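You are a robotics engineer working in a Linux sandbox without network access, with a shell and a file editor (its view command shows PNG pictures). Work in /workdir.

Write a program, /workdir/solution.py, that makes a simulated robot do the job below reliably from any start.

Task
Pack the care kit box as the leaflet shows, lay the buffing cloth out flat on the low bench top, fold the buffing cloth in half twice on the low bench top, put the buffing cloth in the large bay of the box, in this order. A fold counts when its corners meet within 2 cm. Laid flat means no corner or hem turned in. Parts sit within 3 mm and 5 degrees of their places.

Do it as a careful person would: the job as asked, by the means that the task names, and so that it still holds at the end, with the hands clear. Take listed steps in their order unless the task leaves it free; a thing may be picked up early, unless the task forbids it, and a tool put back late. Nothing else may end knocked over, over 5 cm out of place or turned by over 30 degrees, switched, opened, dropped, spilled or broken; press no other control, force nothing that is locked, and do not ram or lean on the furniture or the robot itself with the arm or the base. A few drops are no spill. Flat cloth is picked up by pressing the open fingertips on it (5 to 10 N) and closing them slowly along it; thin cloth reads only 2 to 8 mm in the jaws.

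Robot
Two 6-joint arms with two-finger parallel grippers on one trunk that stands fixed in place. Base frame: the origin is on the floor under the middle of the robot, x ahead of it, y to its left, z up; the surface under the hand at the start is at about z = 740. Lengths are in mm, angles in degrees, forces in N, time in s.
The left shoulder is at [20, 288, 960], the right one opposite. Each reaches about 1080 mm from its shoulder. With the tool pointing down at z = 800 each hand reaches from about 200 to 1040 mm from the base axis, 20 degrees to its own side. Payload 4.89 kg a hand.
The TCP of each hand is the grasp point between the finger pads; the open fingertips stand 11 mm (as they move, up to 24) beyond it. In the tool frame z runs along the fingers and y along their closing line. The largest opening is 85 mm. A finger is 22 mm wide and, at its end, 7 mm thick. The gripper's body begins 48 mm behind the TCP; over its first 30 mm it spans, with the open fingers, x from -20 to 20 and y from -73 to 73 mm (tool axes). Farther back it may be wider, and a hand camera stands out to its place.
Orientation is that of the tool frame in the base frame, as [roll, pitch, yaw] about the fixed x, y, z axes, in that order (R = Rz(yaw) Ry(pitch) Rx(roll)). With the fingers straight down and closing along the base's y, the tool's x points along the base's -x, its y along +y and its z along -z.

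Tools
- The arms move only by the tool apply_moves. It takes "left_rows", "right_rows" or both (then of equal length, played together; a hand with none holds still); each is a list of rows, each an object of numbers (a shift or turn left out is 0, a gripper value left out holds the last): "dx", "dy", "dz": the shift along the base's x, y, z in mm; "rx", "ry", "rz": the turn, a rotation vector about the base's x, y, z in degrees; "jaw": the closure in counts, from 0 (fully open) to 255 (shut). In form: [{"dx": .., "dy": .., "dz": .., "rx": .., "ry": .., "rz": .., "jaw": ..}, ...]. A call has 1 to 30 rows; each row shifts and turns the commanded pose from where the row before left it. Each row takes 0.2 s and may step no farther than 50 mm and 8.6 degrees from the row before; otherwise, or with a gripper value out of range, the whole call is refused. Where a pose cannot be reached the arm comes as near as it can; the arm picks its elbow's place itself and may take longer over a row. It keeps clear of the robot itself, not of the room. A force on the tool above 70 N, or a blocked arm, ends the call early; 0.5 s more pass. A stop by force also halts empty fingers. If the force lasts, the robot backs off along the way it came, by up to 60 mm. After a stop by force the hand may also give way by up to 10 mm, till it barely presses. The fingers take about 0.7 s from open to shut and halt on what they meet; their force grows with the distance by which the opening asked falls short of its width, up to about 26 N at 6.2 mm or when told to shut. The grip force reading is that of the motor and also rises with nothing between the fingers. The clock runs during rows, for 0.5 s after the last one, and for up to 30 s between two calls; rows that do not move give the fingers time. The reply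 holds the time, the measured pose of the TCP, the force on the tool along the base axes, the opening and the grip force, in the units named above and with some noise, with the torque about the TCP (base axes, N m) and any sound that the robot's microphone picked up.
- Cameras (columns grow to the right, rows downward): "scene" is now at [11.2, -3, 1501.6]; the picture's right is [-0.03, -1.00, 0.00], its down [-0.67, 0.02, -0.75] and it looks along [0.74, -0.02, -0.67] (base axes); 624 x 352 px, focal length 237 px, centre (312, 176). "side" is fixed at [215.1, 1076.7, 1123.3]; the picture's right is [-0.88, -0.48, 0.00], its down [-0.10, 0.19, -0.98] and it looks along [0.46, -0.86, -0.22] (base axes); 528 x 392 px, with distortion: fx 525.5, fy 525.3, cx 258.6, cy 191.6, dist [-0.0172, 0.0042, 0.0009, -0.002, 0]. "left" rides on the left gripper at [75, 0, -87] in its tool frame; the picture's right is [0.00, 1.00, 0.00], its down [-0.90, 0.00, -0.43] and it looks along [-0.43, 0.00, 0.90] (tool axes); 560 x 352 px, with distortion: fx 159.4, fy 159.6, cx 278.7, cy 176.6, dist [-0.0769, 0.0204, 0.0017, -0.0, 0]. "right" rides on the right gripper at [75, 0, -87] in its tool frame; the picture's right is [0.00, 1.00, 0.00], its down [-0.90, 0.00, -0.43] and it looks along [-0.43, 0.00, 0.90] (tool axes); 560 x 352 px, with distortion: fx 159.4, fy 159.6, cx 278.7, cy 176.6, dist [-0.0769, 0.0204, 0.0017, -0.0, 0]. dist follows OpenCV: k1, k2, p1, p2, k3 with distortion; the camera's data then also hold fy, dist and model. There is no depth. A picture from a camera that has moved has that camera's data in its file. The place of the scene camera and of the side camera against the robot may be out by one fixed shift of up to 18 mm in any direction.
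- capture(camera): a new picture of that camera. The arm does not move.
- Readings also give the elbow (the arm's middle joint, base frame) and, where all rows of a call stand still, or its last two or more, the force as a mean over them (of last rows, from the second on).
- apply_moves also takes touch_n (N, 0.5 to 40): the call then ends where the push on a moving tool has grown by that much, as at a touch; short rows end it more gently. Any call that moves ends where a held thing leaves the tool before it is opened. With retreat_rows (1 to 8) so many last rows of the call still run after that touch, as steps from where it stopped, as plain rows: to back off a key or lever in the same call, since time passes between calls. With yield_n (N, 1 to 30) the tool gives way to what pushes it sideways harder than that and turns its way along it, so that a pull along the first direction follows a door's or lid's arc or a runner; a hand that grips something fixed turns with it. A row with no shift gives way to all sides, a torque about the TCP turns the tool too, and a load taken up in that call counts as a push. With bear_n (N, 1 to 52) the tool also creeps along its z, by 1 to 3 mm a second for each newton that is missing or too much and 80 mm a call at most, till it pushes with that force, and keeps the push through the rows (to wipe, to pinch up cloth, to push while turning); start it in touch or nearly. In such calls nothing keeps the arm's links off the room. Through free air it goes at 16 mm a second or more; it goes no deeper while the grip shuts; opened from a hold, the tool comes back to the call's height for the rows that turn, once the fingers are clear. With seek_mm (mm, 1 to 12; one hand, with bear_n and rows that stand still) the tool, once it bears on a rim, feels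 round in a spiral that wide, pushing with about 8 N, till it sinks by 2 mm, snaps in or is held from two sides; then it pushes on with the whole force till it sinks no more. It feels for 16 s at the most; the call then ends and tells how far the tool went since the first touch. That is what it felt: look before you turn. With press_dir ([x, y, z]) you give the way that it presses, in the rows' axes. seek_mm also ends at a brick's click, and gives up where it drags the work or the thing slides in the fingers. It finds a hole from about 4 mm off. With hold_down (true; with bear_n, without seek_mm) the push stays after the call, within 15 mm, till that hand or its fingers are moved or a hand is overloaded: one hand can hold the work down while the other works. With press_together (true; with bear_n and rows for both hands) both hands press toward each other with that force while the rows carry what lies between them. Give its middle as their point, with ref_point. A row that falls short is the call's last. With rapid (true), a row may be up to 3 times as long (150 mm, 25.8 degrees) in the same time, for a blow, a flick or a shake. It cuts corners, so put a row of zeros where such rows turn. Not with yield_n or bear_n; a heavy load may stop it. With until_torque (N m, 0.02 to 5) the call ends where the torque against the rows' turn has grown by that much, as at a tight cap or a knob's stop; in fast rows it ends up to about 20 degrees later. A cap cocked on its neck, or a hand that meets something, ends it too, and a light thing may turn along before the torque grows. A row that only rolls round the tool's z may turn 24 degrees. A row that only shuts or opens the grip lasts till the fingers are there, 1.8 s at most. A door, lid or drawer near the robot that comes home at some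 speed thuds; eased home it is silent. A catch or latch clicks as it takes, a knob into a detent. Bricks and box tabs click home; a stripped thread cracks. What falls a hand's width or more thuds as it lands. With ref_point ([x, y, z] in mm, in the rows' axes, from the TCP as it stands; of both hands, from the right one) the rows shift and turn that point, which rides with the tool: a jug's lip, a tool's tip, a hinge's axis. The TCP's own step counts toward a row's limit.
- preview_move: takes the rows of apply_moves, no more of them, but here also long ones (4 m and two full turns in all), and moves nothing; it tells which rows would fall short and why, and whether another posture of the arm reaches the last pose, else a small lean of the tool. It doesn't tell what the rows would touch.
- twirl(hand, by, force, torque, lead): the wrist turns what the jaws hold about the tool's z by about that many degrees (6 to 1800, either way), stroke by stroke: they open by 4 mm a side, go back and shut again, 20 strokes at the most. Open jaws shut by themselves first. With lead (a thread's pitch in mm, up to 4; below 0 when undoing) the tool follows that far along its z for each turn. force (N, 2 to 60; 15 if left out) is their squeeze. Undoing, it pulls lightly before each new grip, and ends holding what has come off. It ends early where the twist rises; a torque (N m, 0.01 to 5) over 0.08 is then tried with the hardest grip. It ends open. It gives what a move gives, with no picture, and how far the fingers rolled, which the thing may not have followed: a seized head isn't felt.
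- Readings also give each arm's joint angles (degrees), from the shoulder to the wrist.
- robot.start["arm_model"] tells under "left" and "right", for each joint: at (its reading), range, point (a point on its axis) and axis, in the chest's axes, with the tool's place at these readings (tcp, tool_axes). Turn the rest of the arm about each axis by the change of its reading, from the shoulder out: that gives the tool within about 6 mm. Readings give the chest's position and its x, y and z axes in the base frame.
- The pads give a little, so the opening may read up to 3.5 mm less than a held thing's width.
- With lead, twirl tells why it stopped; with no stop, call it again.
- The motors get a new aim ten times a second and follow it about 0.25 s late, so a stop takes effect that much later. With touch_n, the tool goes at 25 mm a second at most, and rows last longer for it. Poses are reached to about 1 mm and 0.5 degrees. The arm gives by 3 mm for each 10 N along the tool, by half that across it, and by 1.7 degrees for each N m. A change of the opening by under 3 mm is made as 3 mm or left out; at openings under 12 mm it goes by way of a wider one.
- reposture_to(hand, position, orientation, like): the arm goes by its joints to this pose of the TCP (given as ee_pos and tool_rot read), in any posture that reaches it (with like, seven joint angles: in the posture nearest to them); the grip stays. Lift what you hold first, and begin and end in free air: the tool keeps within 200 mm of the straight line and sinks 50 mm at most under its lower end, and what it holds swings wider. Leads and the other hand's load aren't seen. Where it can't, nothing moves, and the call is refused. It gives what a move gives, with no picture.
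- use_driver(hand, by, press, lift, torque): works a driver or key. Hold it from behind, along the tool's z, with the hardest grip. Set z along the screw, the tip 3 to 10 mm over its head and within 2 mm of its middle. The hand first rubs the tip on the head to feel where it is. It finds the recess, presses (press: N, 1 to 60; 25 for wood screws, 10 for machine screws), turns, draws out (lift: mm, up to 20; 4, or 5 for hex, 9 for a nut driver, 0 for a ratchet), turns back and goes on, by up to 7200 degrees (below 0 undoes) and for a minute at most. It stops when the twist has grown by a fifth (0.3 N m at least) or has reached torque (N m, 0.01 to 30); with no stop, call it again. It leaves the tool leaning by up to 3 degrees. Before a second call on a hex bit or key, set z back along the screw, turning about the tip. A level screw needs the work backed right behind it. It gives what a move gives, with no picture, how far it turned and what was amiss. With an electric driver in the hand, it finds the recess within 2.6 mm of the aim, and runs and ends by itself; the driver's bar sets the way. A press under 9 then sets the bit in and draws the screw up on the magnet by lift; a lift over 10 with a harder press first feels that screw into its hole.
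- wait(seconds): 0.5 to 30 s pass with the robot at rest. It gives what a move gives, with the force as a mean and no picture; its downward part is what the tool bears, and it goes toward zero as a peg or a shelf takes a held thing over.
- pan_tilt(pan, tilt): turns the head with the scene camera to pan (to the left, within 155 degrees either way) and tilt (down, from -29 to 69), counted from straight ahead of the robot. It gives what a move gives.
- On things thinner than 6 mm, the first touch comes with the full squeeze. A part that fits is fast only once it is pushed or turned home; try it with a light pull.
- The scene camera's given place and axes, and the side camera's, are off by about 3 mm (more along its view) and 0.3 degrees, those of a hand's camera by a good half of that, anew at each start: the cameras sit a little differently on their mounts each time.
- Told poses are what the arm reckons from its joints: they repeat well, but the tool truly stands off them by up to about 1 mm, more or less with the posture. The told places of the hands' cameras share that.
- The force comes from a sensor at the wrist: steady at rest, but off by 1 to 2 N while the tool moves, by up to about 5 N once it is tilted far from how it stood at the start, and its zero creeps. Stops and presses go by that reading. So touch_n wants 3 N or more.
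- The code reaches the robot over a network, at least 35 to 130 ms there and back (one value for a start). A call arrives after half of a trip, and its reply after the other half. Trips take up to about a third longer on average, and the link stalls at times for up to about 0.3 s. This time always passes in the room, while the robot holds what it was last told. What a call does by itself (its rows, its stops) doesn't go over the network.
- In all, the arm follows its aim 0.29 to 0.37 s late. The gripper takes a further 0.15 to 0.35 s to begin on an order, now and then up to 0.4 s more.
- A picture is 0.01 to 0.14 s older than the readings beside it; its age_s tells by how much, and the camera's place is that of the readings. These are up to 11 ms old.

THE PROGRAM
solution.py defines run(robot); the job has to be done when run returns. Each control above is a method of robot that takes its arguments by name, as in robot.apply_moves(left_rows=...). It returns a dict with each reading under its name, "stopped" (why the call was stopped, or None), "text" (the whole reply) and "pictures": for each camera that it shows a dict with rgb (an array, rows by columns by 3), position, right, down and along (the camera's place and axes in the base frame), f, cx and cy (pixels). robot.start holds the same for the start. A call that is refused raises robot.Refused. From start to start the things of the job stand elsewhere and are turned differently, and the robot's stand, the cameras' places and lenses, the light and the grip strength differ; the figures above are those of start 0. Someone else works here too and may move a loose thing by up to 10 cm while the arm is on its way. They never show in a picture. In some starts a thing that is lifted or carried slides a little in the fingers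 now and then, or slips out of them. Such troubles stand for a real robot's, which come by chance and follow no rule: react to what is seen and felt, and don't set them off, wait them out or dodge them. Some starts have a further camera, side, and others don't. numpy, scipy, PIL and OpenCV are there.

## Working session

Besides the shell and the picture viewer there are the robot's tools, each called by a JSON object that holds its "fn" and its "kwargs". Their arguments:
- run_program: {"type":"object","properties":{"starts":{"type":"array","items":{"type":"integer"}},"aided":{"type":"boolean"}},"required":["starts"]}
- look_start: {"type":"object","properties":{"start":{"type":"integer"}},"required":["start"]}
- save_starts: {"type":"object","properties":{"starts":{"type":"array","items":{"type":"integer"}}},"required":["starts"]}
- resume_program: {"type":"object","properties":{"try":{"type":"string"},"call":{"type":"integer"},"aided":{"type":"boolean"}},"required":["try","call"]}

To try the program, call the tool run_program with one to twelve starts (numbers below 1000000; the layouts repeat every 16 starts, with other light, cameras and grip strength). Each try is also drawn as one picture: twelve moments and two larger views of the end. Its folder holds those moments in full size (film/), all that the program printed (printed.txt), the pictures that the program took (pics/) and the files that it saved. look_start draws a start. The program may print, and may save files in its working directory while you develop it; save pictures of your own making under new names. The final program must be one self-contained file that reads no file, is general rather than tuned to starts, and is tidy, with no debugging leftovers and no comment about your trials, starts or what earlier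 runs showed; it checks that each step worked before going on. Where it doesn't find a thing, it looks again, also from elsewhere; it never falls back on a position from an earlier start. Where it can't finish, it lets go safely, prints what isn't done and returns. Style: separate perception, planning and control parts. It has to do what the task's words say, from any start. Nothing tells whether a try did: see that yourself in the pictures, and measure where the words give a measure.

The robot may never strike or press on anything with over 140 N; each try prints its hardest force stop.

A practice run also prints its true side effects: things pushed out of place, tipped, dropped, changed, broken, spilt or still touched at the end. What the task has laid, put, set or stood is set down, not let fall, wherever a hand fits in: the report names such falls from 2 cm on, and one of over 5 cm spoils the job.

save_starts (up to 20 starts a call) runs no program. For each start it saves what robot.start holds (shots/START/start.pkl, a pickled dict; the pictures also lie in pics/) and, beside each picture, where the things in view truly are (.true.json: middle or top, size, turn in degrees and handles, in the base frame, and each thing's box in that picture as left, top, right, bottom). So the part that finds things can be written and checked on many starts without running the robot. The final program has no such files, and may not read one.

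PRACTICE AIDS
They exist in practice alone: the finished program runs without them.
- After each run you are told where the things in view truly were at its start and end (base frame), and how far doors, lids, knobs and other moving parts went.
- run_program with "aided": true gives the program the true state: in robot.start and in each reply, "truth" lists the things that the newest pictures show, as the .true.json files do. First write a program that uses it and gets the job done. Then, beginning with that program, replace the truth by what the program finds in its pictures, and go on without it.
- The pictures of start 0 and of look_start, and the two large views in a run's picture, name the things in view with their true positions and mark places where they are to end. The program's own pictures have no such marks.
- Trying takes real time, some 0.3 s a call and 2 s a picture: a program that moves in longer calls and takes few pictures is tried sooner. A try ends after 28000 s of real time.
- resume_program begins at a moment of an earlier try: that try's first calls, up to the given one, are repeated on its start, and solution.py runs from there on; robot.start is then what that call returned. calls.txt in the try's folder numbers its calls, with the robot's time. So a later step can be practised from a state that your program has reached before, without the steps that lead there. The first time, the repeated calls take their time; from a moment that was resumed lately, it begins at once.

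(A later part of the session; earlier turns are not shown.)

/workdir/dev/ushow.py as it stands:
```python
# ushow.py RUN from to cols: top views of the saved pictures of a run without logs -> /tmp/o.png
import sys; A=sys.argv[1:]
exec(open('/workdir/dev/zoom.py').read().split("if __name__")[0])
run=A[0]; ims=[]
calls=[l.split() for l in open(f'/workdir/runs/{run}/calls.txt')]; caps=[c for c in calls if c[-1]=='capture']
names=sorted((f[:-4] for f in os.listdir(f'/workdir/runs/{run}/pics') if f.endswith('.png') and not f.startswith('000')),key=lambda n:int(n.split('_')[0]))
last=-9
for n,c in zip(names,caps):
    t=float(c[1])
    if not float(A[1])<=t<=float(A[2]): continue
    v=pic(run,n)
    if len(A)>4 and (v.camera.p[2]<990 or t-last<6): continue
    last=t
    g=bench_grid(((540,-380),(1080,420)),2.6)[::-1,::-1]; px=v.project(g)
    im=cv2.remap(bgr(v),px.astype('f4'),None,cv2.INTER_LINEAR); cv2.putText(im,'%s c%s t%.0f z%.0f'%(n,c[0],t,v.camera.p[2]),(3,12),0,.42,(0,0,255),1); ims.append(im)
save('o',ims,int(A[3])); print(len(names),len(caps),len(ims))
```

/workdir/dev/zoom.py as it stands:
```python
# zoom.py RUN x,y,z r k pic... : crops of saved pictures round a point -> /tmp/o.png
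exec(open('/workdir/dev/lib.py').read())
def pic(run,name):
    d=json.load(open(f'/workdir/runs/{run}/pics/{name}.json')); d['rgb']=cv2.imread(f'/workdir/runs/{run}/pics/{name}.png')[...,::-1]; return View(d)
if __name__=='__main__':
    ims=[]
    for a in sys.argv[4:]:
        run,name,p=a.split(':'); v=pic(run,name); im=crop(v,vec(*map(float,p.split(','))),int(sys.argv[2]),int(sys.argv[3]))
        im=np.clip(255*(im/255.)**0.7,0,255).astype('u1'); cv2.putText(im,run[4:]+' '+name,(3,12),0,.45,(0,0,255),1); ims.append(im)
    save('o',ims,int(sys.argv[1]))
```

View /tmp/o.png

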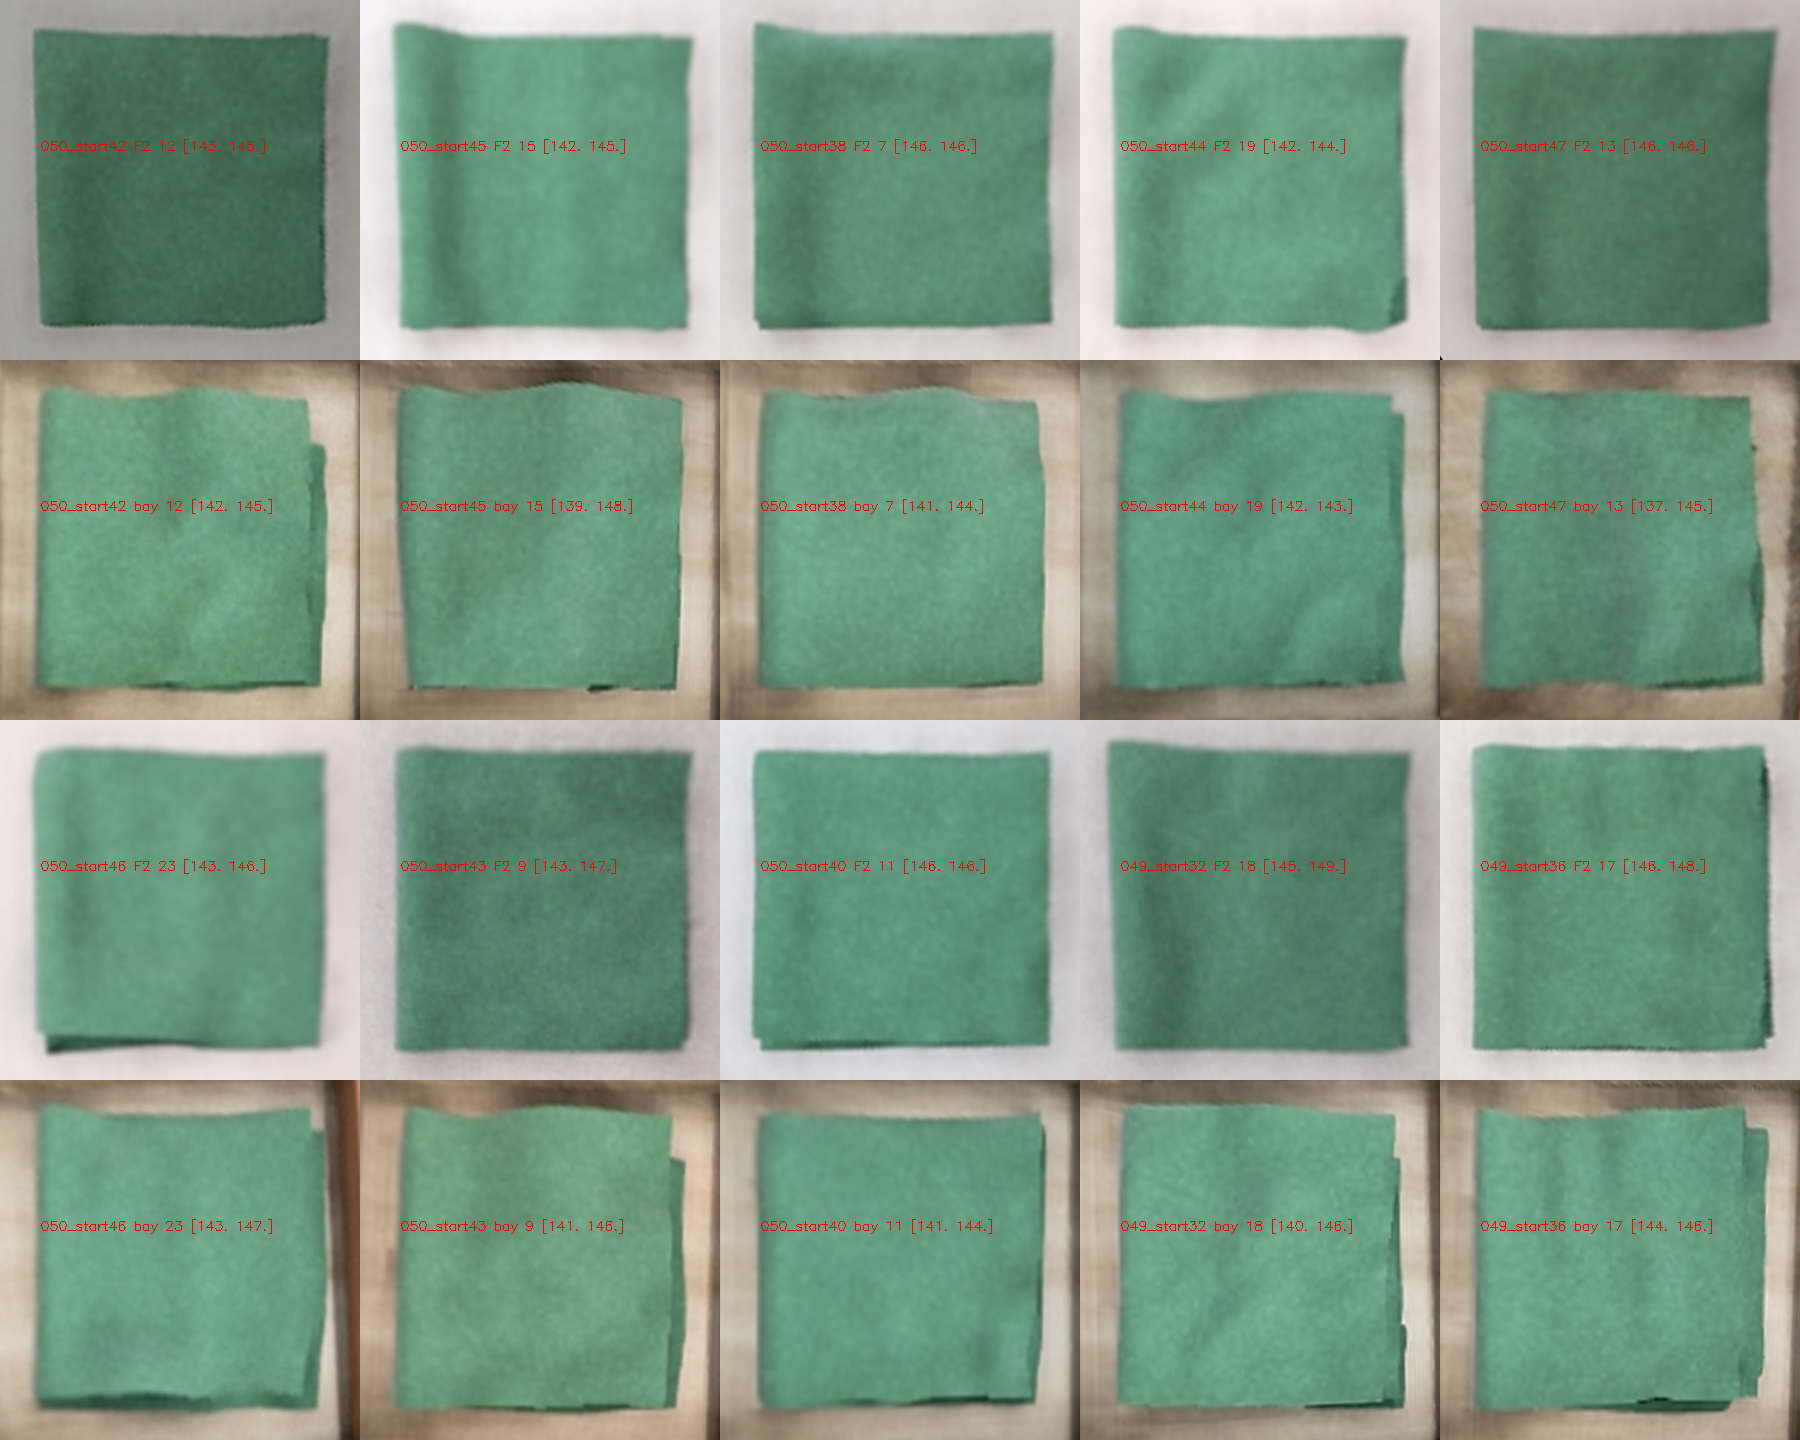

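```bash
cd /workdir; ls dev; cat dev/x_tc.py dev/x_short.py dev/x_dbg.py dev/x_clog.py; cat dev/p42_eyes.py; cat dev/build.sh
```

```text
base0.py
bench.sh
brief.sh
build.sh
c1.py
c2.py
c3.py
c4.py
c5.py
cbrief.sh
cshow.py
e1.py
e10.py
e11.py
e12.py
e13.py
e14.py
e15.py
e16.py
e17.py
e18.py
e19.py
e2.py
e20.py
e21.py
e3.py
e4.py
e5.py
e6.py
e7.py
e8.py
e9.py
last.sh
lib.py
m1.py
mock.py
mont.py
p00_head.py
p05_shapes.py
p10_view.py
p12_find.py
p14_fit.py
p16_cloth.py
p20_scene.py
p30_kin.py
p32_plan.py
p34_cloth_plan.py
p40_ctl.py
p42_eyes.py
p44_pack.py
p46_cloth.py
p90_run.py
pshow.py
sub.py
sum.sh
t_bay.py
t_bench.py
t_box.py
t_cal.py
t_cal0.py
t_curl.py
t_f1.py
t_f2.py
t_find.py
t_gape.py
t_pairs.py
t_plan.py
t_seq.py
top.py
truth.py
ushow.py
v_drape.py
vshow.py
x_clog.py
x_cloth.py
x_cloth2.py
x_dbg.py
x_short.py
x_tc.py
x_util.py
zoom.py
# truth snapshots at sub-steps (development only)
def TC(s,tag):
    s.body.robot.capture(camera='scene'); log('>>',tag,gaps(),tc())
def after(owner,name,tag,before=None):
    f=getattr(owner,name)
    def g(s,*a,**k):
        if before: TC(s,before)
        r=f(s,*a,**k); TC(s,tag); return r
    setattr(owner,name,g)
after(ClothHands,'grip_hem','gripped'); after(ClothHands,'set_hem','patted','landed')
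_send=Body.send
def send(s,rows,**o):
    r=_send(s,rows,**o); first=next(iter(rows.values()))[0]
    if first.get('jaw') in (jaw_counts(48),jaw_counts(28)) and len(first)==1: CTX['rel']=1
    elif CTX.pop('rel',0): s.robot.capture(camera='scene'); log('>> released',gaps(),tc())
    return r
Body.send=send
# development limits
_send0=Body.send
def _limited(s,rows,**o):
    t=s.reading['time_s']
    if t>LIM['t'] and not LIM.get('hit'):
        LIM['hit']=1; raise RuntimeError('DEV LIMIT t=%.0f'%t)
    return _send0(s,rows,**o)
LIM={'t':850}
Body.send=_limited
_work=Job.work_cloth
def _work_cloth(s):
    LIM['t']=s.body.reading['time_s']+800; _work(s); LIM['t']+=100
Job.work_cloth=_work_cloth
# ---- development logging (not in the final program)
import time, pickle, traceback
LOG=open('log.txt','w'); CTX={'truth':{}, 'n':0, 'views':[]}
def log(*a): print(*a,file=LOG,flush=True)
def rr(v,n=1): return '['+' '.join('%.*f'%(n,x) for x in v)+']'
def ps(P): return rr(P.p)+' yaw %.2f tilt %.1f'%(bearing(P.R[:,0]),tilt_of(P))
TN={'divider':'box divider','rack':'well rack','bottle':'board oil bottle','tin':'beeswax tin','applicator':'wax applicator','cork':'sanding cork','box':'care kit box'}
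def tr(shape):
    t=CTX['truth'].get(TN.get(shape.name)); return 'TRUE %s y%d t%d'%(rr(t['centre'],0),t['yaw'],t['tilt']) if t else ''
class Spy:
    def __init__(s,r): s.r=r; s.start=r.start; s.Refused=r.Refused
    def __getattr__(s,k):
        f=getattr(s.r,k)
        def g(**o):
            L=f(**o); CTX['n']+=1
            for t in L.get('truth') or []: CTX['truth'][t['name']]=t
            if k=='apply_moves':
                H=[h for h in HANDS if h+'_rows' in o]; oo={a:b for a,b in o.items() if 'rows' not in a}
                log('   .',CTX['n'],L['time_s'],*['%s%s o%.1f/%.0f F%s'%(h[0],rr(L[h+'_ee_pos']),L[h+'_opening'],L[h+'_finger_force'],rr(L.get(h+'_mean force',L[h+'_ft_force']))) +(' T'+rr(L[h+'_ft_torque'],2) if L['stopped'] else '') for h in H],oo or '',(L['stopped'] or '')[:90],*[l[:100] for l in L['text'].split('\n') if 'sound' in l or 'first touch' in l or 'short' in l])
            return L
        return g
def spy(owner,name,say=None):
    f=getattr(owner,name) if not isinstance(owner,dict) else owner[name]
    def g(*a,**k):
        t0=time.process_time()
        try: r=f(*a,**k)
        except Failed as e: log('!!',name,'FAILED',e); raise
        except Exception:
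            if owner is Job: log(traceback.format_exc())
            raise
        log(name,say(r,*a,**k) if say else '','(%.1fs)'%(time.process_time()-t0)); return r
    if isinstance(owner,dict): owner[name]=g
    else: setattr(owner,name,g)
from dataclasses import astuple
_view=Eyes.view
def view(self,hand):
    pic=self.body.robot.capture(camera=hand)['pictures'][hand]; v=View(pic,self.mounts[hand],self.body.pose(hand),self.body.opening(hand)); v.n=CTX['n']
    pickle.dump(dict(n=v.n,pic=pic,hand=hand,mount=self.mounts[hand] and astuple(self.mounts[hand]),tool=astuple(self.body.pose(hand)),opening=self.body.opening(hand),truth=dict(CTX['truth']),front=self.scene.front,places={s.name:astuple(p) for s,p in self.scene.places.items()},packed=[p.name for p in self.scene.packed]),open('views.pkl','ab')); log('   view',v.n,hand,rr(v.camera.p,0)); return v
Eyes.view=view
_best=best_fit
def best_fit(shape,views,*a,**k):
    f=_best(shape,views,*a,**k); CTX['fit']='sup %.2f/%d'%(f.support,f.count); return f
spy(Eyes,'calibrate',lambda r,s,h:'%s %s %s front %s'%(h,r,s.mounts[h] and rr(s.mounts[h].p)+rr(turn_of(s.mounts[h].R),2),s.scene.front))
spy(Scene,'refit_box',lambda r,s,V,*a,**k:'%s %s %s %s'%(r,CTX['fit'],ps(s.places[BOX]) if r else '',tr(BOX)))
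spy(Scene,'refit_part',lambda r,s,p,V,g:'%s %s %s %s %s'%(p.name,[v.n for v in V],'col %.2f sup %.2f/%d'%s.last,ps(s.places[p]) if r else 'NO '+ps(g[0]),tr(p)))
spy(globals(),'plan_move',lambda r,a,s,p,m:'%s %s tool %s z%s x%s open %.0f hold %s goal %s'%(p.name,r[0],rr(r[1].tool.p),rr(r[1].tool.R[:,2],2),rr(r[1].tool.R[:,0],2),r[1].opening,rr(r[1].hold.tool.p),r[1].goal and ps(r[1].goal)))
hs=lambda P:rr(P.p,2)+rr(turn_of(P.R@DOWN if abs(P.R[0,0]+1)<1 else P.R@np.diag([1.,-1,-1])),2)
spy(Packer,'take',lambda r,s,*a:hs(s.held)); spy(Packer,'check_hold',lambda r,s,*a,**k:hs(s.held)+' '+CTX['fit'])
spy(Packer,'sight',lambda r,*a:'seat '+ps(r[1])+' rel '+rr(r[1].to_local(r[0].p),2)+' %.2f'%wrap(bearing(r[0].R[:,0])-bearing(r[1].R[:,0]),180)); [spy(Packer,n,lambda r,s,p:'%s %s off %s'%(p.name,r,rr(s.scene.seat(p).to_local(s.hanging('right').p),2))) for n in ('enter_box','enter_well')]
spy(Packer,'press_home',lambda r,s,p:'%s %s %s %s'%(p.name,r,ps(s.scene.seat(p)),tr(p))); spy(Packer,'pack',lambda r,s,p:p.name+' DONE t=%.0f'%s.body.reading['time_s']); spy(Packer,'set_down'); spy(Packer,'hand_over'); spy(Packer,'fit_in',lambda r,*a:r); spy(Eyes,'locate'); spy(Packer,'slide_box')
[spy(Job,n,lambda r,s:'t=%.0f'%s.body.reading['time_s']) for n in ('get_ready','pack_box','work_cloth','next_cloth_step')]; spy(Eyes,'check_packed',lambda r,s:len(s.scene.packed))
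_run=run
def run(robot):
    try: _run(Spy(robot))
    except Exception: log(traceback.format_exc()); print('CRASH',traceback.format_exc().strip().split('\n')[-1])
# cloth logging (development only)
def tc():
    t=CTX['truth'].get('buffing cloth'); return 'TRUE '+' '.join(rr(c,0) for c in t['own_corners'])+' top %.0f open %.2f'%(t['top_z'],t['lies_open']) if t else ''
def gaps():
    t=CTX['truth'].get('buffing cloth')
    if not t: return ''
    c=np.array(t['own_corners']); return 'GAPS '+rr(sorted(norm(c[i]-c[j]) for i,j in itertools.combinations(range(4),2)),0)
cs=lambda c:'%s %.0f f%.1f'%(rr(c.p[:2],0),bearing(c.out),c.flaw) if c else 'None'
tm=lambda r,s,*a,**k:'t=%.0f'%s.body.reading['time_s']
spy(ClothHands,'find',lambda r,s,*a:('open %.2f uneven %.1f '%(r.openness(),r.unevenness())+' | '.join(map(cs,r.corners[:4]))+' '+tc()) if not a else 'close')
spy(ClothHands,'pinch',lambda r,s,h,c,o,**k:'%s %s yaw %.0f lean %.0f o%.1f/%.0f %s'%(h,cs(c),r.yaw,angle_between(r.tool.R[:,2],-Z),s.body.opening(h),s.body.squeeze(h),tc()))
spy(ClothHands,'look_again',lambda r,s,h,c,*a:'%s exp %s seen %s %s'%(h,cs(c),cs(r),tc()))
spy(ClothHands,'grip_hem',lambda r,s,*a,**k:' '.join('y%.0f o%.1f/%.0f'%(r[h][1],s.body.opening(h),s.body.squeeze(h)) for h in r))
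spy(ClothHands,'slide'); spy(ClothHands,'drop'); spy(ClothHands,'trail',lambda r,s,h,y:'%s yaw %.0f'%(h,y))
for n in ('turn_over','open_out','swing','fetch'): spy(Spreader,n,tm)
spy(Spreader,'smooth',lambda r,s,c:cs(c)+' '+tm(r,s))
spy(Spreader,'lay',lambda r,s,*a,**k:'apart %.0f'%norm(np.subtract(*(s.body.pose(h).to_world(24*Z) for h in HANDS)))); spy(Spreader,'spread',lambda r,s:'FLAT t=%.0f'%s.body.reading['time_s'])
spy(ClothSight,'misfold',lambda r,s,n:'%d %.1f %s %s'%(n,r,gaps(),tc()))
spy(Folder,'measure',lambda r,s,*a:r and '%s size %s'%(ps(r[0]),rr(r[1]))); spy(Folder,'stow',tm); spy(Folder,'fold_over',tm); spy(Folder,'is_stowed',lambda r,s:r)
spy(globals(),'best_hem',lambda r,s,*a:r and 'L %s R %s'%(cs(r['left']),cs(r['right'])))
spy(ClothHands,'end_at_edge',lambda r,s,v,e,*a:'exp %s seen %s %s'%(cs(e),cs(r),tc()))


# ======================================================================================
# Control: looking
# ======================================================================================
LOOK_Z = CLEAR_Z - 10 - CAMERA[2]
PARKED = {"left": tool_down((470, 470, 980)), "right": tool_down((470, -540, 980))}
OUTLOOKS = (((0, 0, 0), (90, 60, 0, -60, -90)),         # the shift and the yaws of one survey after another
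            ((-25, 0, 0), (0, 30, -30)),
            ((0, 50, -30), (90, 60, -60, -90, 0)))


class Eyes:
    """Takes the hands' cameras where they are needed and keeps the scene up to date."""

    def __init__(self, body, scene):
        self.body, self.scene = body, scene
        self.mounts = {hand: None for hand in HANDS}
        self.outlooks = itertools.cycle(OUTLOOKS)

    def view(self, hand):
        picture = self.body.robot.capture(camera=hand)["pictures"][hand]
        return View(picture, self.mounts[hand], self.body.pose(hand), self.body.opening(hand))

    def travel(self, hand, goal, **options):
        """Takes an empty hand up, over everything and to a pose that is clear of everything."""
        now = self.body.pose(hand)
        rise = [now.raised(CLEAR_Z - now.p[2])] if now.p[2] < CLEAR_Z - 5 else []
        self.body.move(hand, *rise, goal, **options)

    def park(self, hand):
        if not self.body.is_at(hand, PARKED[hand]):
            self.travel(hand, PARKED[hand])

    def look(self, hand, eye, target, **options):
        self.travel(hand, viewpoint(self.body.arms[hand], self.body.pose(hand), vec(*eye), vec(*target), **options), jaw=85)
        return self.view(hand)

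    def calibrate(self, hand):
        """Finds how the hand's camera sits by looking at the empty box with the wrist turned several ways."""
        middle, views = self.scene.places[BOX].p, []
        for shift, yaws in ((-50, (-60, -75, -90)), (0, (0, 15, -15)), (60, (0, 15, -15)), (0, (90, 75, 105))):
            views.append(self.look(hand, at_height(middle + shift * Y, LOOK_Z), middle, yaws=yaws))
        self.mounts[hand] = fit_mount(views, on_bench(self.scene.places[BOX]))
        if self.mounts[hand] is None:
            return False
        for view in views:
            view.remount(self.mounts[hand])
        self.scene.front = find_front_edge(views) or self.scene.front
        return self.scene.front is not None and self.scene.refit_box(views, self.scene.places[BOX]) and self.scene.orient_box(views)

    def find_box(self, hand):
        """Looks for the box at its last place, then all over the hand's side of the bench."""
        if BOX in self.scene.places:
            box = self.scene.places[BOX]
            view = self.look(hand, at_height(box.p, LOOK_Z + 50), box.p)
            if self.scene.refit_box([view], box) or self.scene.find_box([view], around(box.p, 130)):
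                return
        views = []
        for x, y in ((780, 130), (740, 0), (740, 300), (860, 130)):
            views.append(self.look(hand, (x, y, 1080), (x + 30, y, BENCH_Z)))
            if len(views) > 1 and self.scene.find_box(views, ((640, -150), (1050, 420))):
                return
        raise Failed("the box wasn't found")

    def survey(self, parts):
        """Finds the job board, the cloth and these parts, looking over more of the bench for those that are missing."""
        front, views, missing = self.scene.front, [], list(parts)
        for part in parts:
            self.scene.places.pop(part, None)
        for rows, region in (((-130, -380, -620), ((front, -800), (front + 440, -230))),
                             ((80, -250, -500), ((front, -820), (front + 520, 260)))):
            stops = [(front + 110, y, 20) for y in rows] + [(front + 250, y, 90) for y in rows[:0:-1]]
            shift, yaws = next(self.outlooks)
            views += [self.look("right", vec(x, y, 1030) + shift, vec(x + ahead, y, BENCH_Z) + shift, yaws=yaws)
                      for x, y, ahead in stops]
            self.scene.find_board(views, ((front + 100, -720), (front + 330, -330)))
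            self.scene.cloth = cloth_footprint(views, front)
            missing = [part for part in sorted(missing, key=lambda part: -len(part.skin))
                       if not self.scene.find_part(part, views, region)]
            if not missing:
                return
        if parts[0] in missing:
            raise Failed(f"the {parts[0].name} wasn't found")

    def inspect(self, part):
        """Looks at a part from two sides; tells whether it is near its last place. Its neighbours are checked too."""
        pose = self.scene.places[part]
        lengthwise = pose.R[:, 2] if part in WELLS else pose.R[:, 0]
        across = unit(np.cross(Z, lengthwise)) if abs(lengthwise[2]) < 0.8 else Y
        spread = 120 if part is TIN and tilt_of(pose) < 50 else 70
        eyes = [at_height(pose.p + side * spread * across, LOOK_Z) for side in (1, -1)]
        eyes.sort(key=lambda eye: norm(eye - self.body.pose("right").to_world(CAMERA)))
        views = [self.look("right", eye, pose.p) for eye in eyes]
        for other in PARTS:
            if (other is not part and other in self.scene.places and other not in self.scene.packed
                    and self.scene.has_gone(other, views)):
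                self.scene.find_part(other, views, around(self.scene.places[other].p, 130))
        return views if self.scene.find_part(part, views, around(pose.p, 130)) else None

    def check_packed(self):
        """Looks into the box from two sides, and strikes off the parts that are no longer in their seats."""
        hand, other = HANDS if self.scene.places[BOX].p[1] > (PACKING_Y + ASIDE_Y) / 2 else HANDS[::-1]
        self.park(other)
        self.find_box(hand)
        rack = self.scene.seat(RACK).p
        views = [self.look(hand, at_height(rack + shift, LOOK_Z + 20), rack) for shift in (vec(60, -50, 0), vec(20, 60, 0))]
        for part in [part for part in self.scene.packed if self.scene.has_gone(part, views)]:
            self.scene.packed.remove(part)

    def locate(self, part):
        """Close views of a part, whose place in the scene is then exact."""
        for _ in range(4):
            if part in self.scene.places:
                last = self.scene.places[part].p
                views = self.inspect(part) if self.body.arms["right"].reaches(tool_down(at_height(last - 150 * X, CLEAR_Z))) else None
                if views and norm(self.scene.places[part].p - last) < 30:
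                    return views
                if views:
                    continue
            self.survey([part] + [other for other in PARTS if other is not part and other not in self.scene.packed])
        raise Failed(f"the {part.name} wasn't found")
#!/bin/bash
# build.sh [exp files...]: concatenates the parts (and experiment files) into solution.py; without exp files, lines marked DEV are left out
cd /workdir
if [ $# -eq 0 ]; then cat dev/p[0-9]*.py | grep -v '# DEV$' > solution.py; else cat dev/p[0-9]*.py "$@" > solution.py; fi
python3 -c "import ast;ast.parse(open('solution.py').read())"
```

```bash
cd /workdir; cat runs/050_start43/printed.txt runs/050_start40/printed.txt; python3 dev/ushow.py 050_start43 1230 1700 6 high; head -3 runs/050_start43/calls.txt; tail -1 runs/050_start43/calls.txt; tail -qn1 runs/050_*/calls.txt
```

```text
Trying the divider again: the divider is not in the fingers.
Trying the tin again: stopped in row 5 (right hand): the held thing left the tool.
The cloth does not lie neatly folded, so it is spread again.
Spreading the cloth again: the cloth is not in the fingers.
Spreading the cloth again: stopped in row 29 (right hand): the held thing left the tool.
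Spreading the cloth again: the cloth has bunched up at the hand.
Spreading the cloth again: the cloth has moved.
The box is packed, and the folded cloth lies in its large bay.
Trying the rack again: stopped in row 21 (right hand): the held thing left the tool.
The cloth does not lie neatly folded, so it is spread again.
Spreading the cloth again: the cloth has bunched up at the hand.
Spreading the cloth again: the cloth has bunched up at the hand.
The box is packed, and the folded cloth lies in its large bay.
189 189 12
1 1.7 s apply_moves
2 4.0 s apply_moves
3 4.3 s capture
826 1706.6 s apply_moves
415 820.1 s apply_moves
623 1370.7 s apply_moves
456 917.1 s apply_moves
826 1706.6 s apply_moves
548 1151.8 s apply_moves
424 847.8 s apply_moves
457 945.7 s apply_moves
381 815.7 s apply_moves
```

View /tmp/o.png

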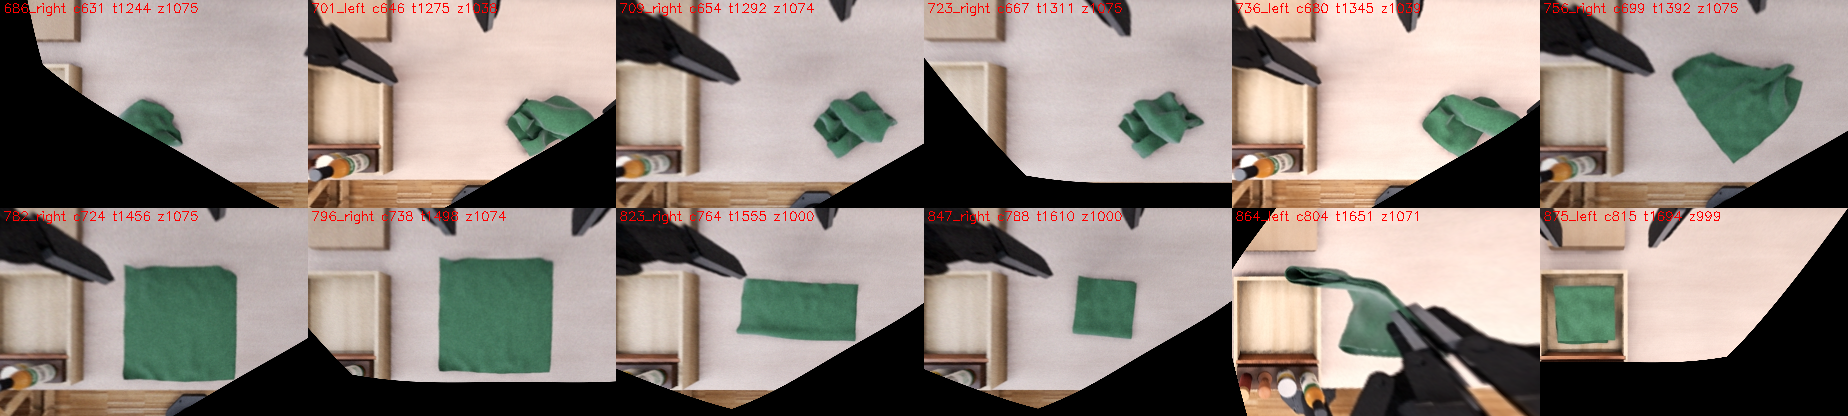

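```bash
cd /workdir; cat dev/e21.py | head -40; echo ------; cat dev/x_cloth2.py | head -40; echo -----; sed -n 1,75p dev/p40_ctl.py; cat dev/sub.py; sed -n 392,400p runs/050_start46/calls.txt
```

```text
def run(robot):
    body=Body(robot); out=open('log.txt','w')
    def show(tag):
        r=body.reading; print(tag,r['time_s'],r['right_ee_pos'],r['right_tool_rot'],r['right_joint angles'],file=out,flush=True)
    body.move('right',tool_down((700,0,900),90)); show('start')
    for i in range(4): body.send({'right':[{},{}]}); show('zero')
    for i in range(10): body.send({'right':[{'dy':0.3},{}]}); show('y+0.3')
    for i in range(10): body.send({'right':[{'dy':-0.3},{}]}); show('y-0.3')
    for i in range(8): body.send({'right':[{'dx':0.3},{}]}); show('x+0.3')
    for i in range(8): body.send({'right':[{'dz':-1},{}]}); show('z-1')
    for i in range(6): body.send({'right':[{'dz':-3},{}]}); show('z-3')
    for i in range(6): body.send({'right':[{'dz':3},{}]}); show('z+3')
    for i in range(6): body.send({'right':[{'dz':-3},{}]},touch_n=3); show('z-3 touch')
    for i in range(4): body.send({'right':[{'dz':-1}]*3+[{}]*5}); show('z-1x3+5 still')
    for i in range(4): body.wait(0.5); show('wait')
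------
def lean_pose(b,h,p,yaw,extra=60,lean0=0):
    out=heading(yaw); out=out*np.sign(out@(np.array(p)-b.arms[h].base))
    for ln in range(lean0,46,3):
        g=tip_pose(p,yaw,ln*out)
        if b.arms[h].reaches(g,g.raised(extra)): return g
def pinch2(b,G,opening=40,force=6):
    b.follow({h:[G[h].raised(50),G[h].raised(10)] for h in G},jaw=opening)
    for h in G:
        b.move(h,G[h].raised(-12),touch_n=4)
    for h in G:
        b.send({h:[dict(jaw=int(j)) for j in np.linspace(jaw_counts(opening),255,7)[1:]]+[{}]},bear_n=force,press_dir=[0,0,-1]); st(b,h,'pinch')
def unpinch(b,H=HANDS,opening=40,force=3):
    for h in H:
        b.move(h,b.pose(h).raised(-25),touch_n=3)
    for h in H:
        b.send({h:[dict(jaw=int(j)) for j in np.linspace(255,jaw_counts(opening),5)[1:]]+[{}]},bear_n=force,press_dir=[0,0,-1])
    b.follow({h:[b.pose(h).raised(60)] for h in H},step=20)
def path(b,*L,**k): return b.follow({h:[l[h] for l in L] for h in L[0]},**k)
def pinch_pair(b,G,inward,opening=40,force=6):
    b.follow({h:[G[h].raised(50),G[h].raised(10)] for h in G},jaw=opening)
    for h in G: b.move(h,G[h].raised(-12),touch_n=4)
    n=6
    b.send({h:[dict(jaw=int(j),dx=inward[h][0]/n,dy=inward[h][1]/n) for j in np.linspace(jaw_counts(opening),255,n+1)[1:]]+[{}] for h in G},bear_n=force,press_dir=[0,0,-1])
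    for h in G: st(b,h,'pinch')
def fold_report(c,pairs): print('GAPS',[round(norm(c[i]-c[j])) for i,j in pairs])
def close_rows(opening,shift,n=4):
    js=list(np.linspace(jaw_counts(opening),jaw_counts(12),n+1)[1:])+[255]
    w=[(opening-12)/n/opening]*n+[12/opening]
    if norm(shift)==0: return [dict(jaw=int(j)) for j in js]+[{}]
    return [dict(jaw=int(j),dx=float(shift[0]/n),dy=float(shift[1]/n)) for j in js[:-1]]+[{},{'jaw':255},{}]
def pinchN(b,G,inward,opening=40,force=6):
    b.follow({h:b.sweep(h,G[h].raised(50))[-1:]+[G[h].raised(10)] for h in G},jaw=opening)
    for h in G: b.move(h,G[h].raised(-12),touch_n=4)
    b.send({h:close_rows(opening,inward[h]) for h in G},bear_n=force,press_dir=[0,0,-1])
    for h in G: st(b,h,'pinch')
def views(b,c,name=None):
    m=c.mean(0)
    b.follow({'left':[tool_down([600,250,950])],'right':[tool_down([m[0]+20,m[1],880])]},jaw=85); shot(b,'right',name)
    b.move('right',tool_down([m[0]-130,m[1],830],0,25*X)); shot(b,'right')
SIDE={'left':1,'right':-1}
-----


# ======================================================================================
# Control: moving the arms
# ======================================================================================
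ROW_KEYS = ("dx", "dy", "dz", "rx", "ry", "rz")


def jaw_counts(opening):
    return int(round(np.clip((85 - opening) * 2.95, 0, 255))) if opening > 0 else 255


class Body:
    """The robot's two arms."""
    ROW_MM, ROW_DEG, ROWS_PER_CALL = 45.0, 8.0, 29

    def __init__(self, robot):
        self.robot = robot
        self.reading = robot.start
        self.arms = {hand: Kinematics(robot.start, hand) for hand in HANDS}
        self.aims = {hand: self.pose(hand) for hand in HANDS}       # the commanded poses, which the rows add to

    def pose(self, hand):
        angles = self.reading[hand + "_tool_rot"]
        return Pose(vec(*self.reading[hand + "_ee_pos"]), Rotation.from_euler("xyz", angles, degrees=True).as_matrix())

    def joints(self, hand):
        return np.array(self.reading[hand + "_joint angles"], float)[Kinematics.ACTIVE]

    def opening(self, hand):
        return self.reading[hand + "_opening"]

    def squeeze(self, hand):
        return self.reading[hand + "_finger_force"]

    def holds(self, hand):
        return self.squeeze(hand) > 3 and self.opening(hand) > 0.7

    def send(self, rows, **options):
        """Plays rows ({hand: list}); returns why they stopped early, or None."""
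        try:
            self.reading = self.robot.apply_moves(**{hand + "_rows": r for hand, r in rows.items()}, **options)
        except self.robot.Refused as refusal:
            raise Failed(f"a move was refused: {refusal}") from refusal
        for hand in rows:
            aim, now = self.aims[hand], self.pose(hand)
            for row in rows[hand]:
                change = vec(*(row.get(key, 0) for key in ROW_KEYS))
                aim = Pose(aim.p + change[:3], turn(change[3:]) @ aim.R)
            on_track = norm(now.p - aim.p) < 1.3 and norm(turn_of(now.R @ aim.R.T)) < 0.6
            self.aims[hand] = aim if on_track and not self.reading["stopped"] else now
        return self.reading["stopped"]

    def _leg(self, hand, start, first, goal):
        """The poses between two as a function of the share done, turning the way the wrist can; and the turn's size."""
        arm = self.arms[hand]
        last = arm.solve(goal)
        if first is None or last is None or abs(last[5] - first[5]) < 100:
            return (lambda share: start.toward(goal, share)), norm(turn_of(goal.R @ start.R.T)), last
        before, after = (turn_of(pose.R @ arm.forward(joints)[0].R.T) for pose, joints in ((start, first), (goal, last)))

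        def between(share):
            R = turn(before + share * (after - before)) @ arm.forward(first + share * (last - first))[0].R
            return Pose(start.p + share * (goal.p - start.p), R)
        marks = [between(share).R for share in np.linspace(0, 1, 13)]
        return between, 12 * max(norm(turn_of(b @ a.T)) for a, b in zip(marks, marks[1:])), last

    def rows(self, paths, step):
        """Rows that take each hand through its poses ({hand: list}, of equal length), together."""
        rows = {hand: [] for hand in paths}
        now = {hand: self.aims[hand] for hand in paths}
        joints = {hand: self.joints(hand) for hand in paths}
        for goals in zip(*paths.values()):
            legs, count = {}, 1
            for hand, goal in zip(paths, goals):
def sub(p,a,b):
    p='/workdir/dev/'+p; s=open(p).read(); assert s.count(a)==1,(p,a,s.count(a)); open(p,'w').write(s.replace(a,b))
def between(p,a,b,new):
    p='/workdir/dev/'+p; s=open(p).read(); i=s.index(a); j=s.index(b,i) if b else len(s); open(p,'w').write(s[:i]+new+s[j:])
392 784.3 s apply_moves
393 788.5 s apply_moves
394 791.4 s apply_moves
395 791.6 s capture
396 794.2 s apply_moves
397 794.3 s capture
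398 797.7 s apply_moves
399 799.3 s apply_moves
400 801.4 s apply_moves
```

```bash
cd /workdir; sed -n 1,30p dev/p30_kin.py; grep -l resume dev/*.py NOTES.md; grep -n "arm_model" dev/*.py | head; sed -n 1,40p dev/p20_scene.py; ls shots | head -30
```

```text
# ======================================================================================
# Planning: what an arm can reach
# ======================================================================================
class Kinematics:
    """One arm's joints, from the model that the robot gives at the start."""
    ACTIVE = [0, 1, 3, 4, 5, 6]
    MARGIN = vec(5, 5, 14, 5, 5, 4)

    def __init__(self, start, hand):
        model = start["arm_model"][hand]
        chest = Pose(vec(*start["chest position"]), np.array(start["chest axes"], float).T)
        pick = lambda key: np.array(model[key], float)[self.ACTIVE]
        self.rest, self.range = pick("at"), pick("range")
        self.points = chest.to_world(pick("point"))
        self.axes = np.array([chest.R @ unit(a) for a in pick("axis")])
        axes = Rotation.from_matrix(np.array(model["tool_axes"], float).T).as_matrix()
        self.tool = chest @ Pose(vec(*model["tcp"]), axes)
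        self.base = self.points[0]

    def forward(self, joints):
        """The tool's pose, and a point on and the direction of each joint's axis."""
        link, points, axes = Pose(np.zeros(3), np.eye(3)), [], []
        for point, axis, angle in zip(self.points, self.axes, joints - self.rest):
            points.append(link.to_world(point))
            axes.append(link.R @ axis)
            R = turn(axis * angle)
            link = link @ Pose(point - R @ point, R)
        return link @ self.tool, np.array(points), np.array(axes)
NOTES.md
dev/p30_kin.py:12:        model = start["arm_model"][hand]
dev/x_util.py:15:    if 'arm_model' not in robot.start:


# ======================================================================================
# Perception: what is known of the bench
# ======================================================================================
def level_pose(p, yaw):
    return Pose(np.asarray(p, float), turn(yaw * Z))


def on_bench(box):
    return level_pose(at_height(box.p, BENCH_Z + BOX.half[2]), bearing(box.R[:, 0]))


def tilt_of(pose):
    return angle_between(pose.R[:, 2], Z)


def plain_pose(shape, pose):
    """Of the poses in which a symmetrical part looks the same, the one that is most nearly upright."""
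    R = pose.R
    if shape is DIVIDER and (R[2, 2] if abs(R[2, 2]) > 0.7 else R[2, 1]) < 0 or shape is CORK and R[2, 2] < 0:
        R = R @ turn(180 * X)
    if isinstance(shape, Turned):
        R = frame_from(R[:, 2], np.cross(Z, R[:, 2]) if tilt_of(Pose(pose.p, R)) % 175 > 5 else Y)
    return Pose(pose.p, R)


def around(p, distance):
    return p[:2] - distance, p[:2] + distance


class Scene:
    """The last known places of the rigid things, the cloth's footprint and the bench's front edge."""

    def __init__(self):
        self.front = None
        self.places = {}
        self.packed = []
        self.cloth = np.zeros((0, 3))

0
1
10
11
12
13
14
15
2
3
4
5
6
7
8
9
```

```bash
cd /workdir; sed -n 1,40p dev/x_util.py; cat dev/c5.py | head -40; grep -n "^def fit_mount" -A28 dev/p1*.py; sed -n 1,30p runs/050_start46/calls.txt | grep capture; ls runs/050_start46/pics | grep png | head -20
```

```text
import time, pickle
T0=time.time()
def st(b,h,tag=''):
    L=b.reading; print(tag,'t',L['time_s'],h,L[h+'_ee_pos'],L[h+'_tool_rot'],'F',b.force(h),'open',L[h+'_opening'],L[h+'_finger_force'],'STOP' if L['stopped'] else '','wall %.0f'%(time.time()-T0))
def tcloth(b,tag='',cam='scene'):
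    r=b.robot.capture(camera=cam)
    for t in r.get('truth') or []:
        if 'cloth' in t['name']:
            print(tag,'CLOTH',[[int(v) for v in c] for c in t['own_corners']],'top',t['top_z'],'open',t['lies_open'],{k:v for k,v in t.items() if k not in('name','box','own_corners','top_z','lies_open','corners','centre')}); return np.array(t['own_corners'])
def shot(b,cam,name=None):
    r=b.robot.capture(camera=cam)
    if name: pickle.dump((r['pictures'][cam],r.get('truth'),b.reading),open(name+'.pkl','wb'))
    return r['pictures'][cam]
def mkbody(robot,s=0):
    if 'arm_model' not in robot.start:
        d=pickle.load(open('/workdir/shots/%d/start.pkl'%s,'rb'))
        class F: start=d
        b=Body(F); b.robot=robot; b.reading=robot.start
        if 'left_ee_pos' not in b.reading: b.wait()
        return b
    return Body(robot)
def pinch(b,h,pose,opening=30,n=2,force=6):
    # pose: tool pose with p at fingertip contact point on the table
    tip=pose.backed(22)
    b.move(h,*b.sweep(h,tip.raised(60)),jaw=opening)
    b.move(h,tip.raised(12))
    b.move(h,tip.raised(-15),touch_n=4); st(b,h,'touch')
    j0=jaw_counts(opening)
    b.send({h:[dict(jaw=int(j)) for j in np.linspace(j0,255,n+1)[1:]]+[{}]},bear_n=force,press_dir=[0,0,-1]); st(b,h,'pinch')
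LOG=open('log.txt','w')
def log(*a): print(*a,file=LOG,flush=True)
_send=Body.send
def send(self,rows,**o):
    r=_send(self,rows,**o); L=self.reading
    extra=[l for l in L['text'].split('\n') if not l.startswith(('left_','right_','time_s','chest','head')) and 'joints allow' not in l]
    log('   .',L['time_s'],{h:(L[h+'_ee_pos'],L[h+'_opening'],L[h+'_finger_force'],[round(float(v),1) for v in self.force(h)]) for h in rows},o if o else '',' | '.join(extra)[:300])
    return r
Body.send=send

Body.sweep=lambda self,h,g,start=None:[g]
def run(robot):
    job=Job(robot); scene=job.scene; scene.front=610.25
    job.eyes.mounts={'left':Pose(vec(-.4,2.6,-5.5),turn((-.1,.09,-.04))),'right':Pose(vec(-1.5,1.2,-1.1),turn((-.14,.03,.02)))}
    scene.places[BOX]=level_pose((770,305,756),90); scene.cloth=vec(790,-55,740)[None]
    job.eyes.park('right'); job.eyes.find_box('left'); job.cloth_steps_done=STEP; Spreader.ROUNDS=1
    while job.cloth_steps_done<3: job.next_cloth_step()
STEP=0
dev/p14_fit.py:84:def fit_mount(views, guess):
dev/p14_fit.py-85-    """How a hand's camera sits against its told place, from several views of the empty box; None if they don't show it."""
dev/p14_fit.py-86-    mount = lambda change: Pose(change[:3], turn(change[3:6]))
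dev/p14_fit.py-87-
dev/p14_fit.py-88-    def equations(change, reach):
dev/p14_fit.py-89-        box = Pose(guess.p + at_height(change[6:8], 0), turn(change[8] * Z) @ guess.R)
dev/p14_fit.py-90-        for view in views:
dev/p14_fit.py-91-            view.remount(mount(change))
dev/p14_fit.py-92-            offsets, weights, rates = edge_equations(view, BOX, box, (), reach)
dev/p14_fit.py-93-            shifts, turns = rates[:, 0], rates[:, 1]
dev/p14_fit.py-94-            about_camera = turns + np.radians(np.cross(box.p - view.camera.p, shifts))
dev/p14_fit.py-95-            yield offsets, weights, np.c_[-shifts @ view.camera.R, -about_camera @ view.camera.R, shifts[:, :2], turns[:, 2]]
dev/p14_fit.py-96-
dev/p14_fit.py-97-    change, borne = np.zeros(9), np.zeros(1)
dev/p14_fit.py-98-    for along, x, y in itertools.product((0, 4, -4), (0, 5, -5), (0, 5, -5)):
dev/p14_fit.py-99-        if borne.mean() < 0.9:
dev/p14_fit.py-100-            fit = settle(equations, (2, 2, 3, 0.3, 0.3, 0.3, 5, 5, 2), (0, 0, along, 0, 0, 0, x, y, 0))
dev/p14_fit.py-101-            change, borne = max((change, borne), fit, key=lambda fit: fit[1].mean())
dev/p14_fit.py-102-    return mount(change) if borne.sum() > 300 and borne.mean() > 0.8 else None
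3 5.0 s capture
5 7.0 s capture
7 11.3 s capture
9 13.8 s capture
11 15.6 s capture
13 19.3 s capture
15 21.5 s capture
24 38.4 s capture
27 46.0 s capture
29 47.7 s capture
000_left.png
000_right.png
000_scene.png
000_side.png
003_left.png
006_left.png
009_left.png
011_left.png
013_left.png
016_left.png
018_left.png
030_left.png
034_right.png
036_right.png
038_right.png
041_right.png
043_right.png
046_right.png
048_right.png
051_right.png
```

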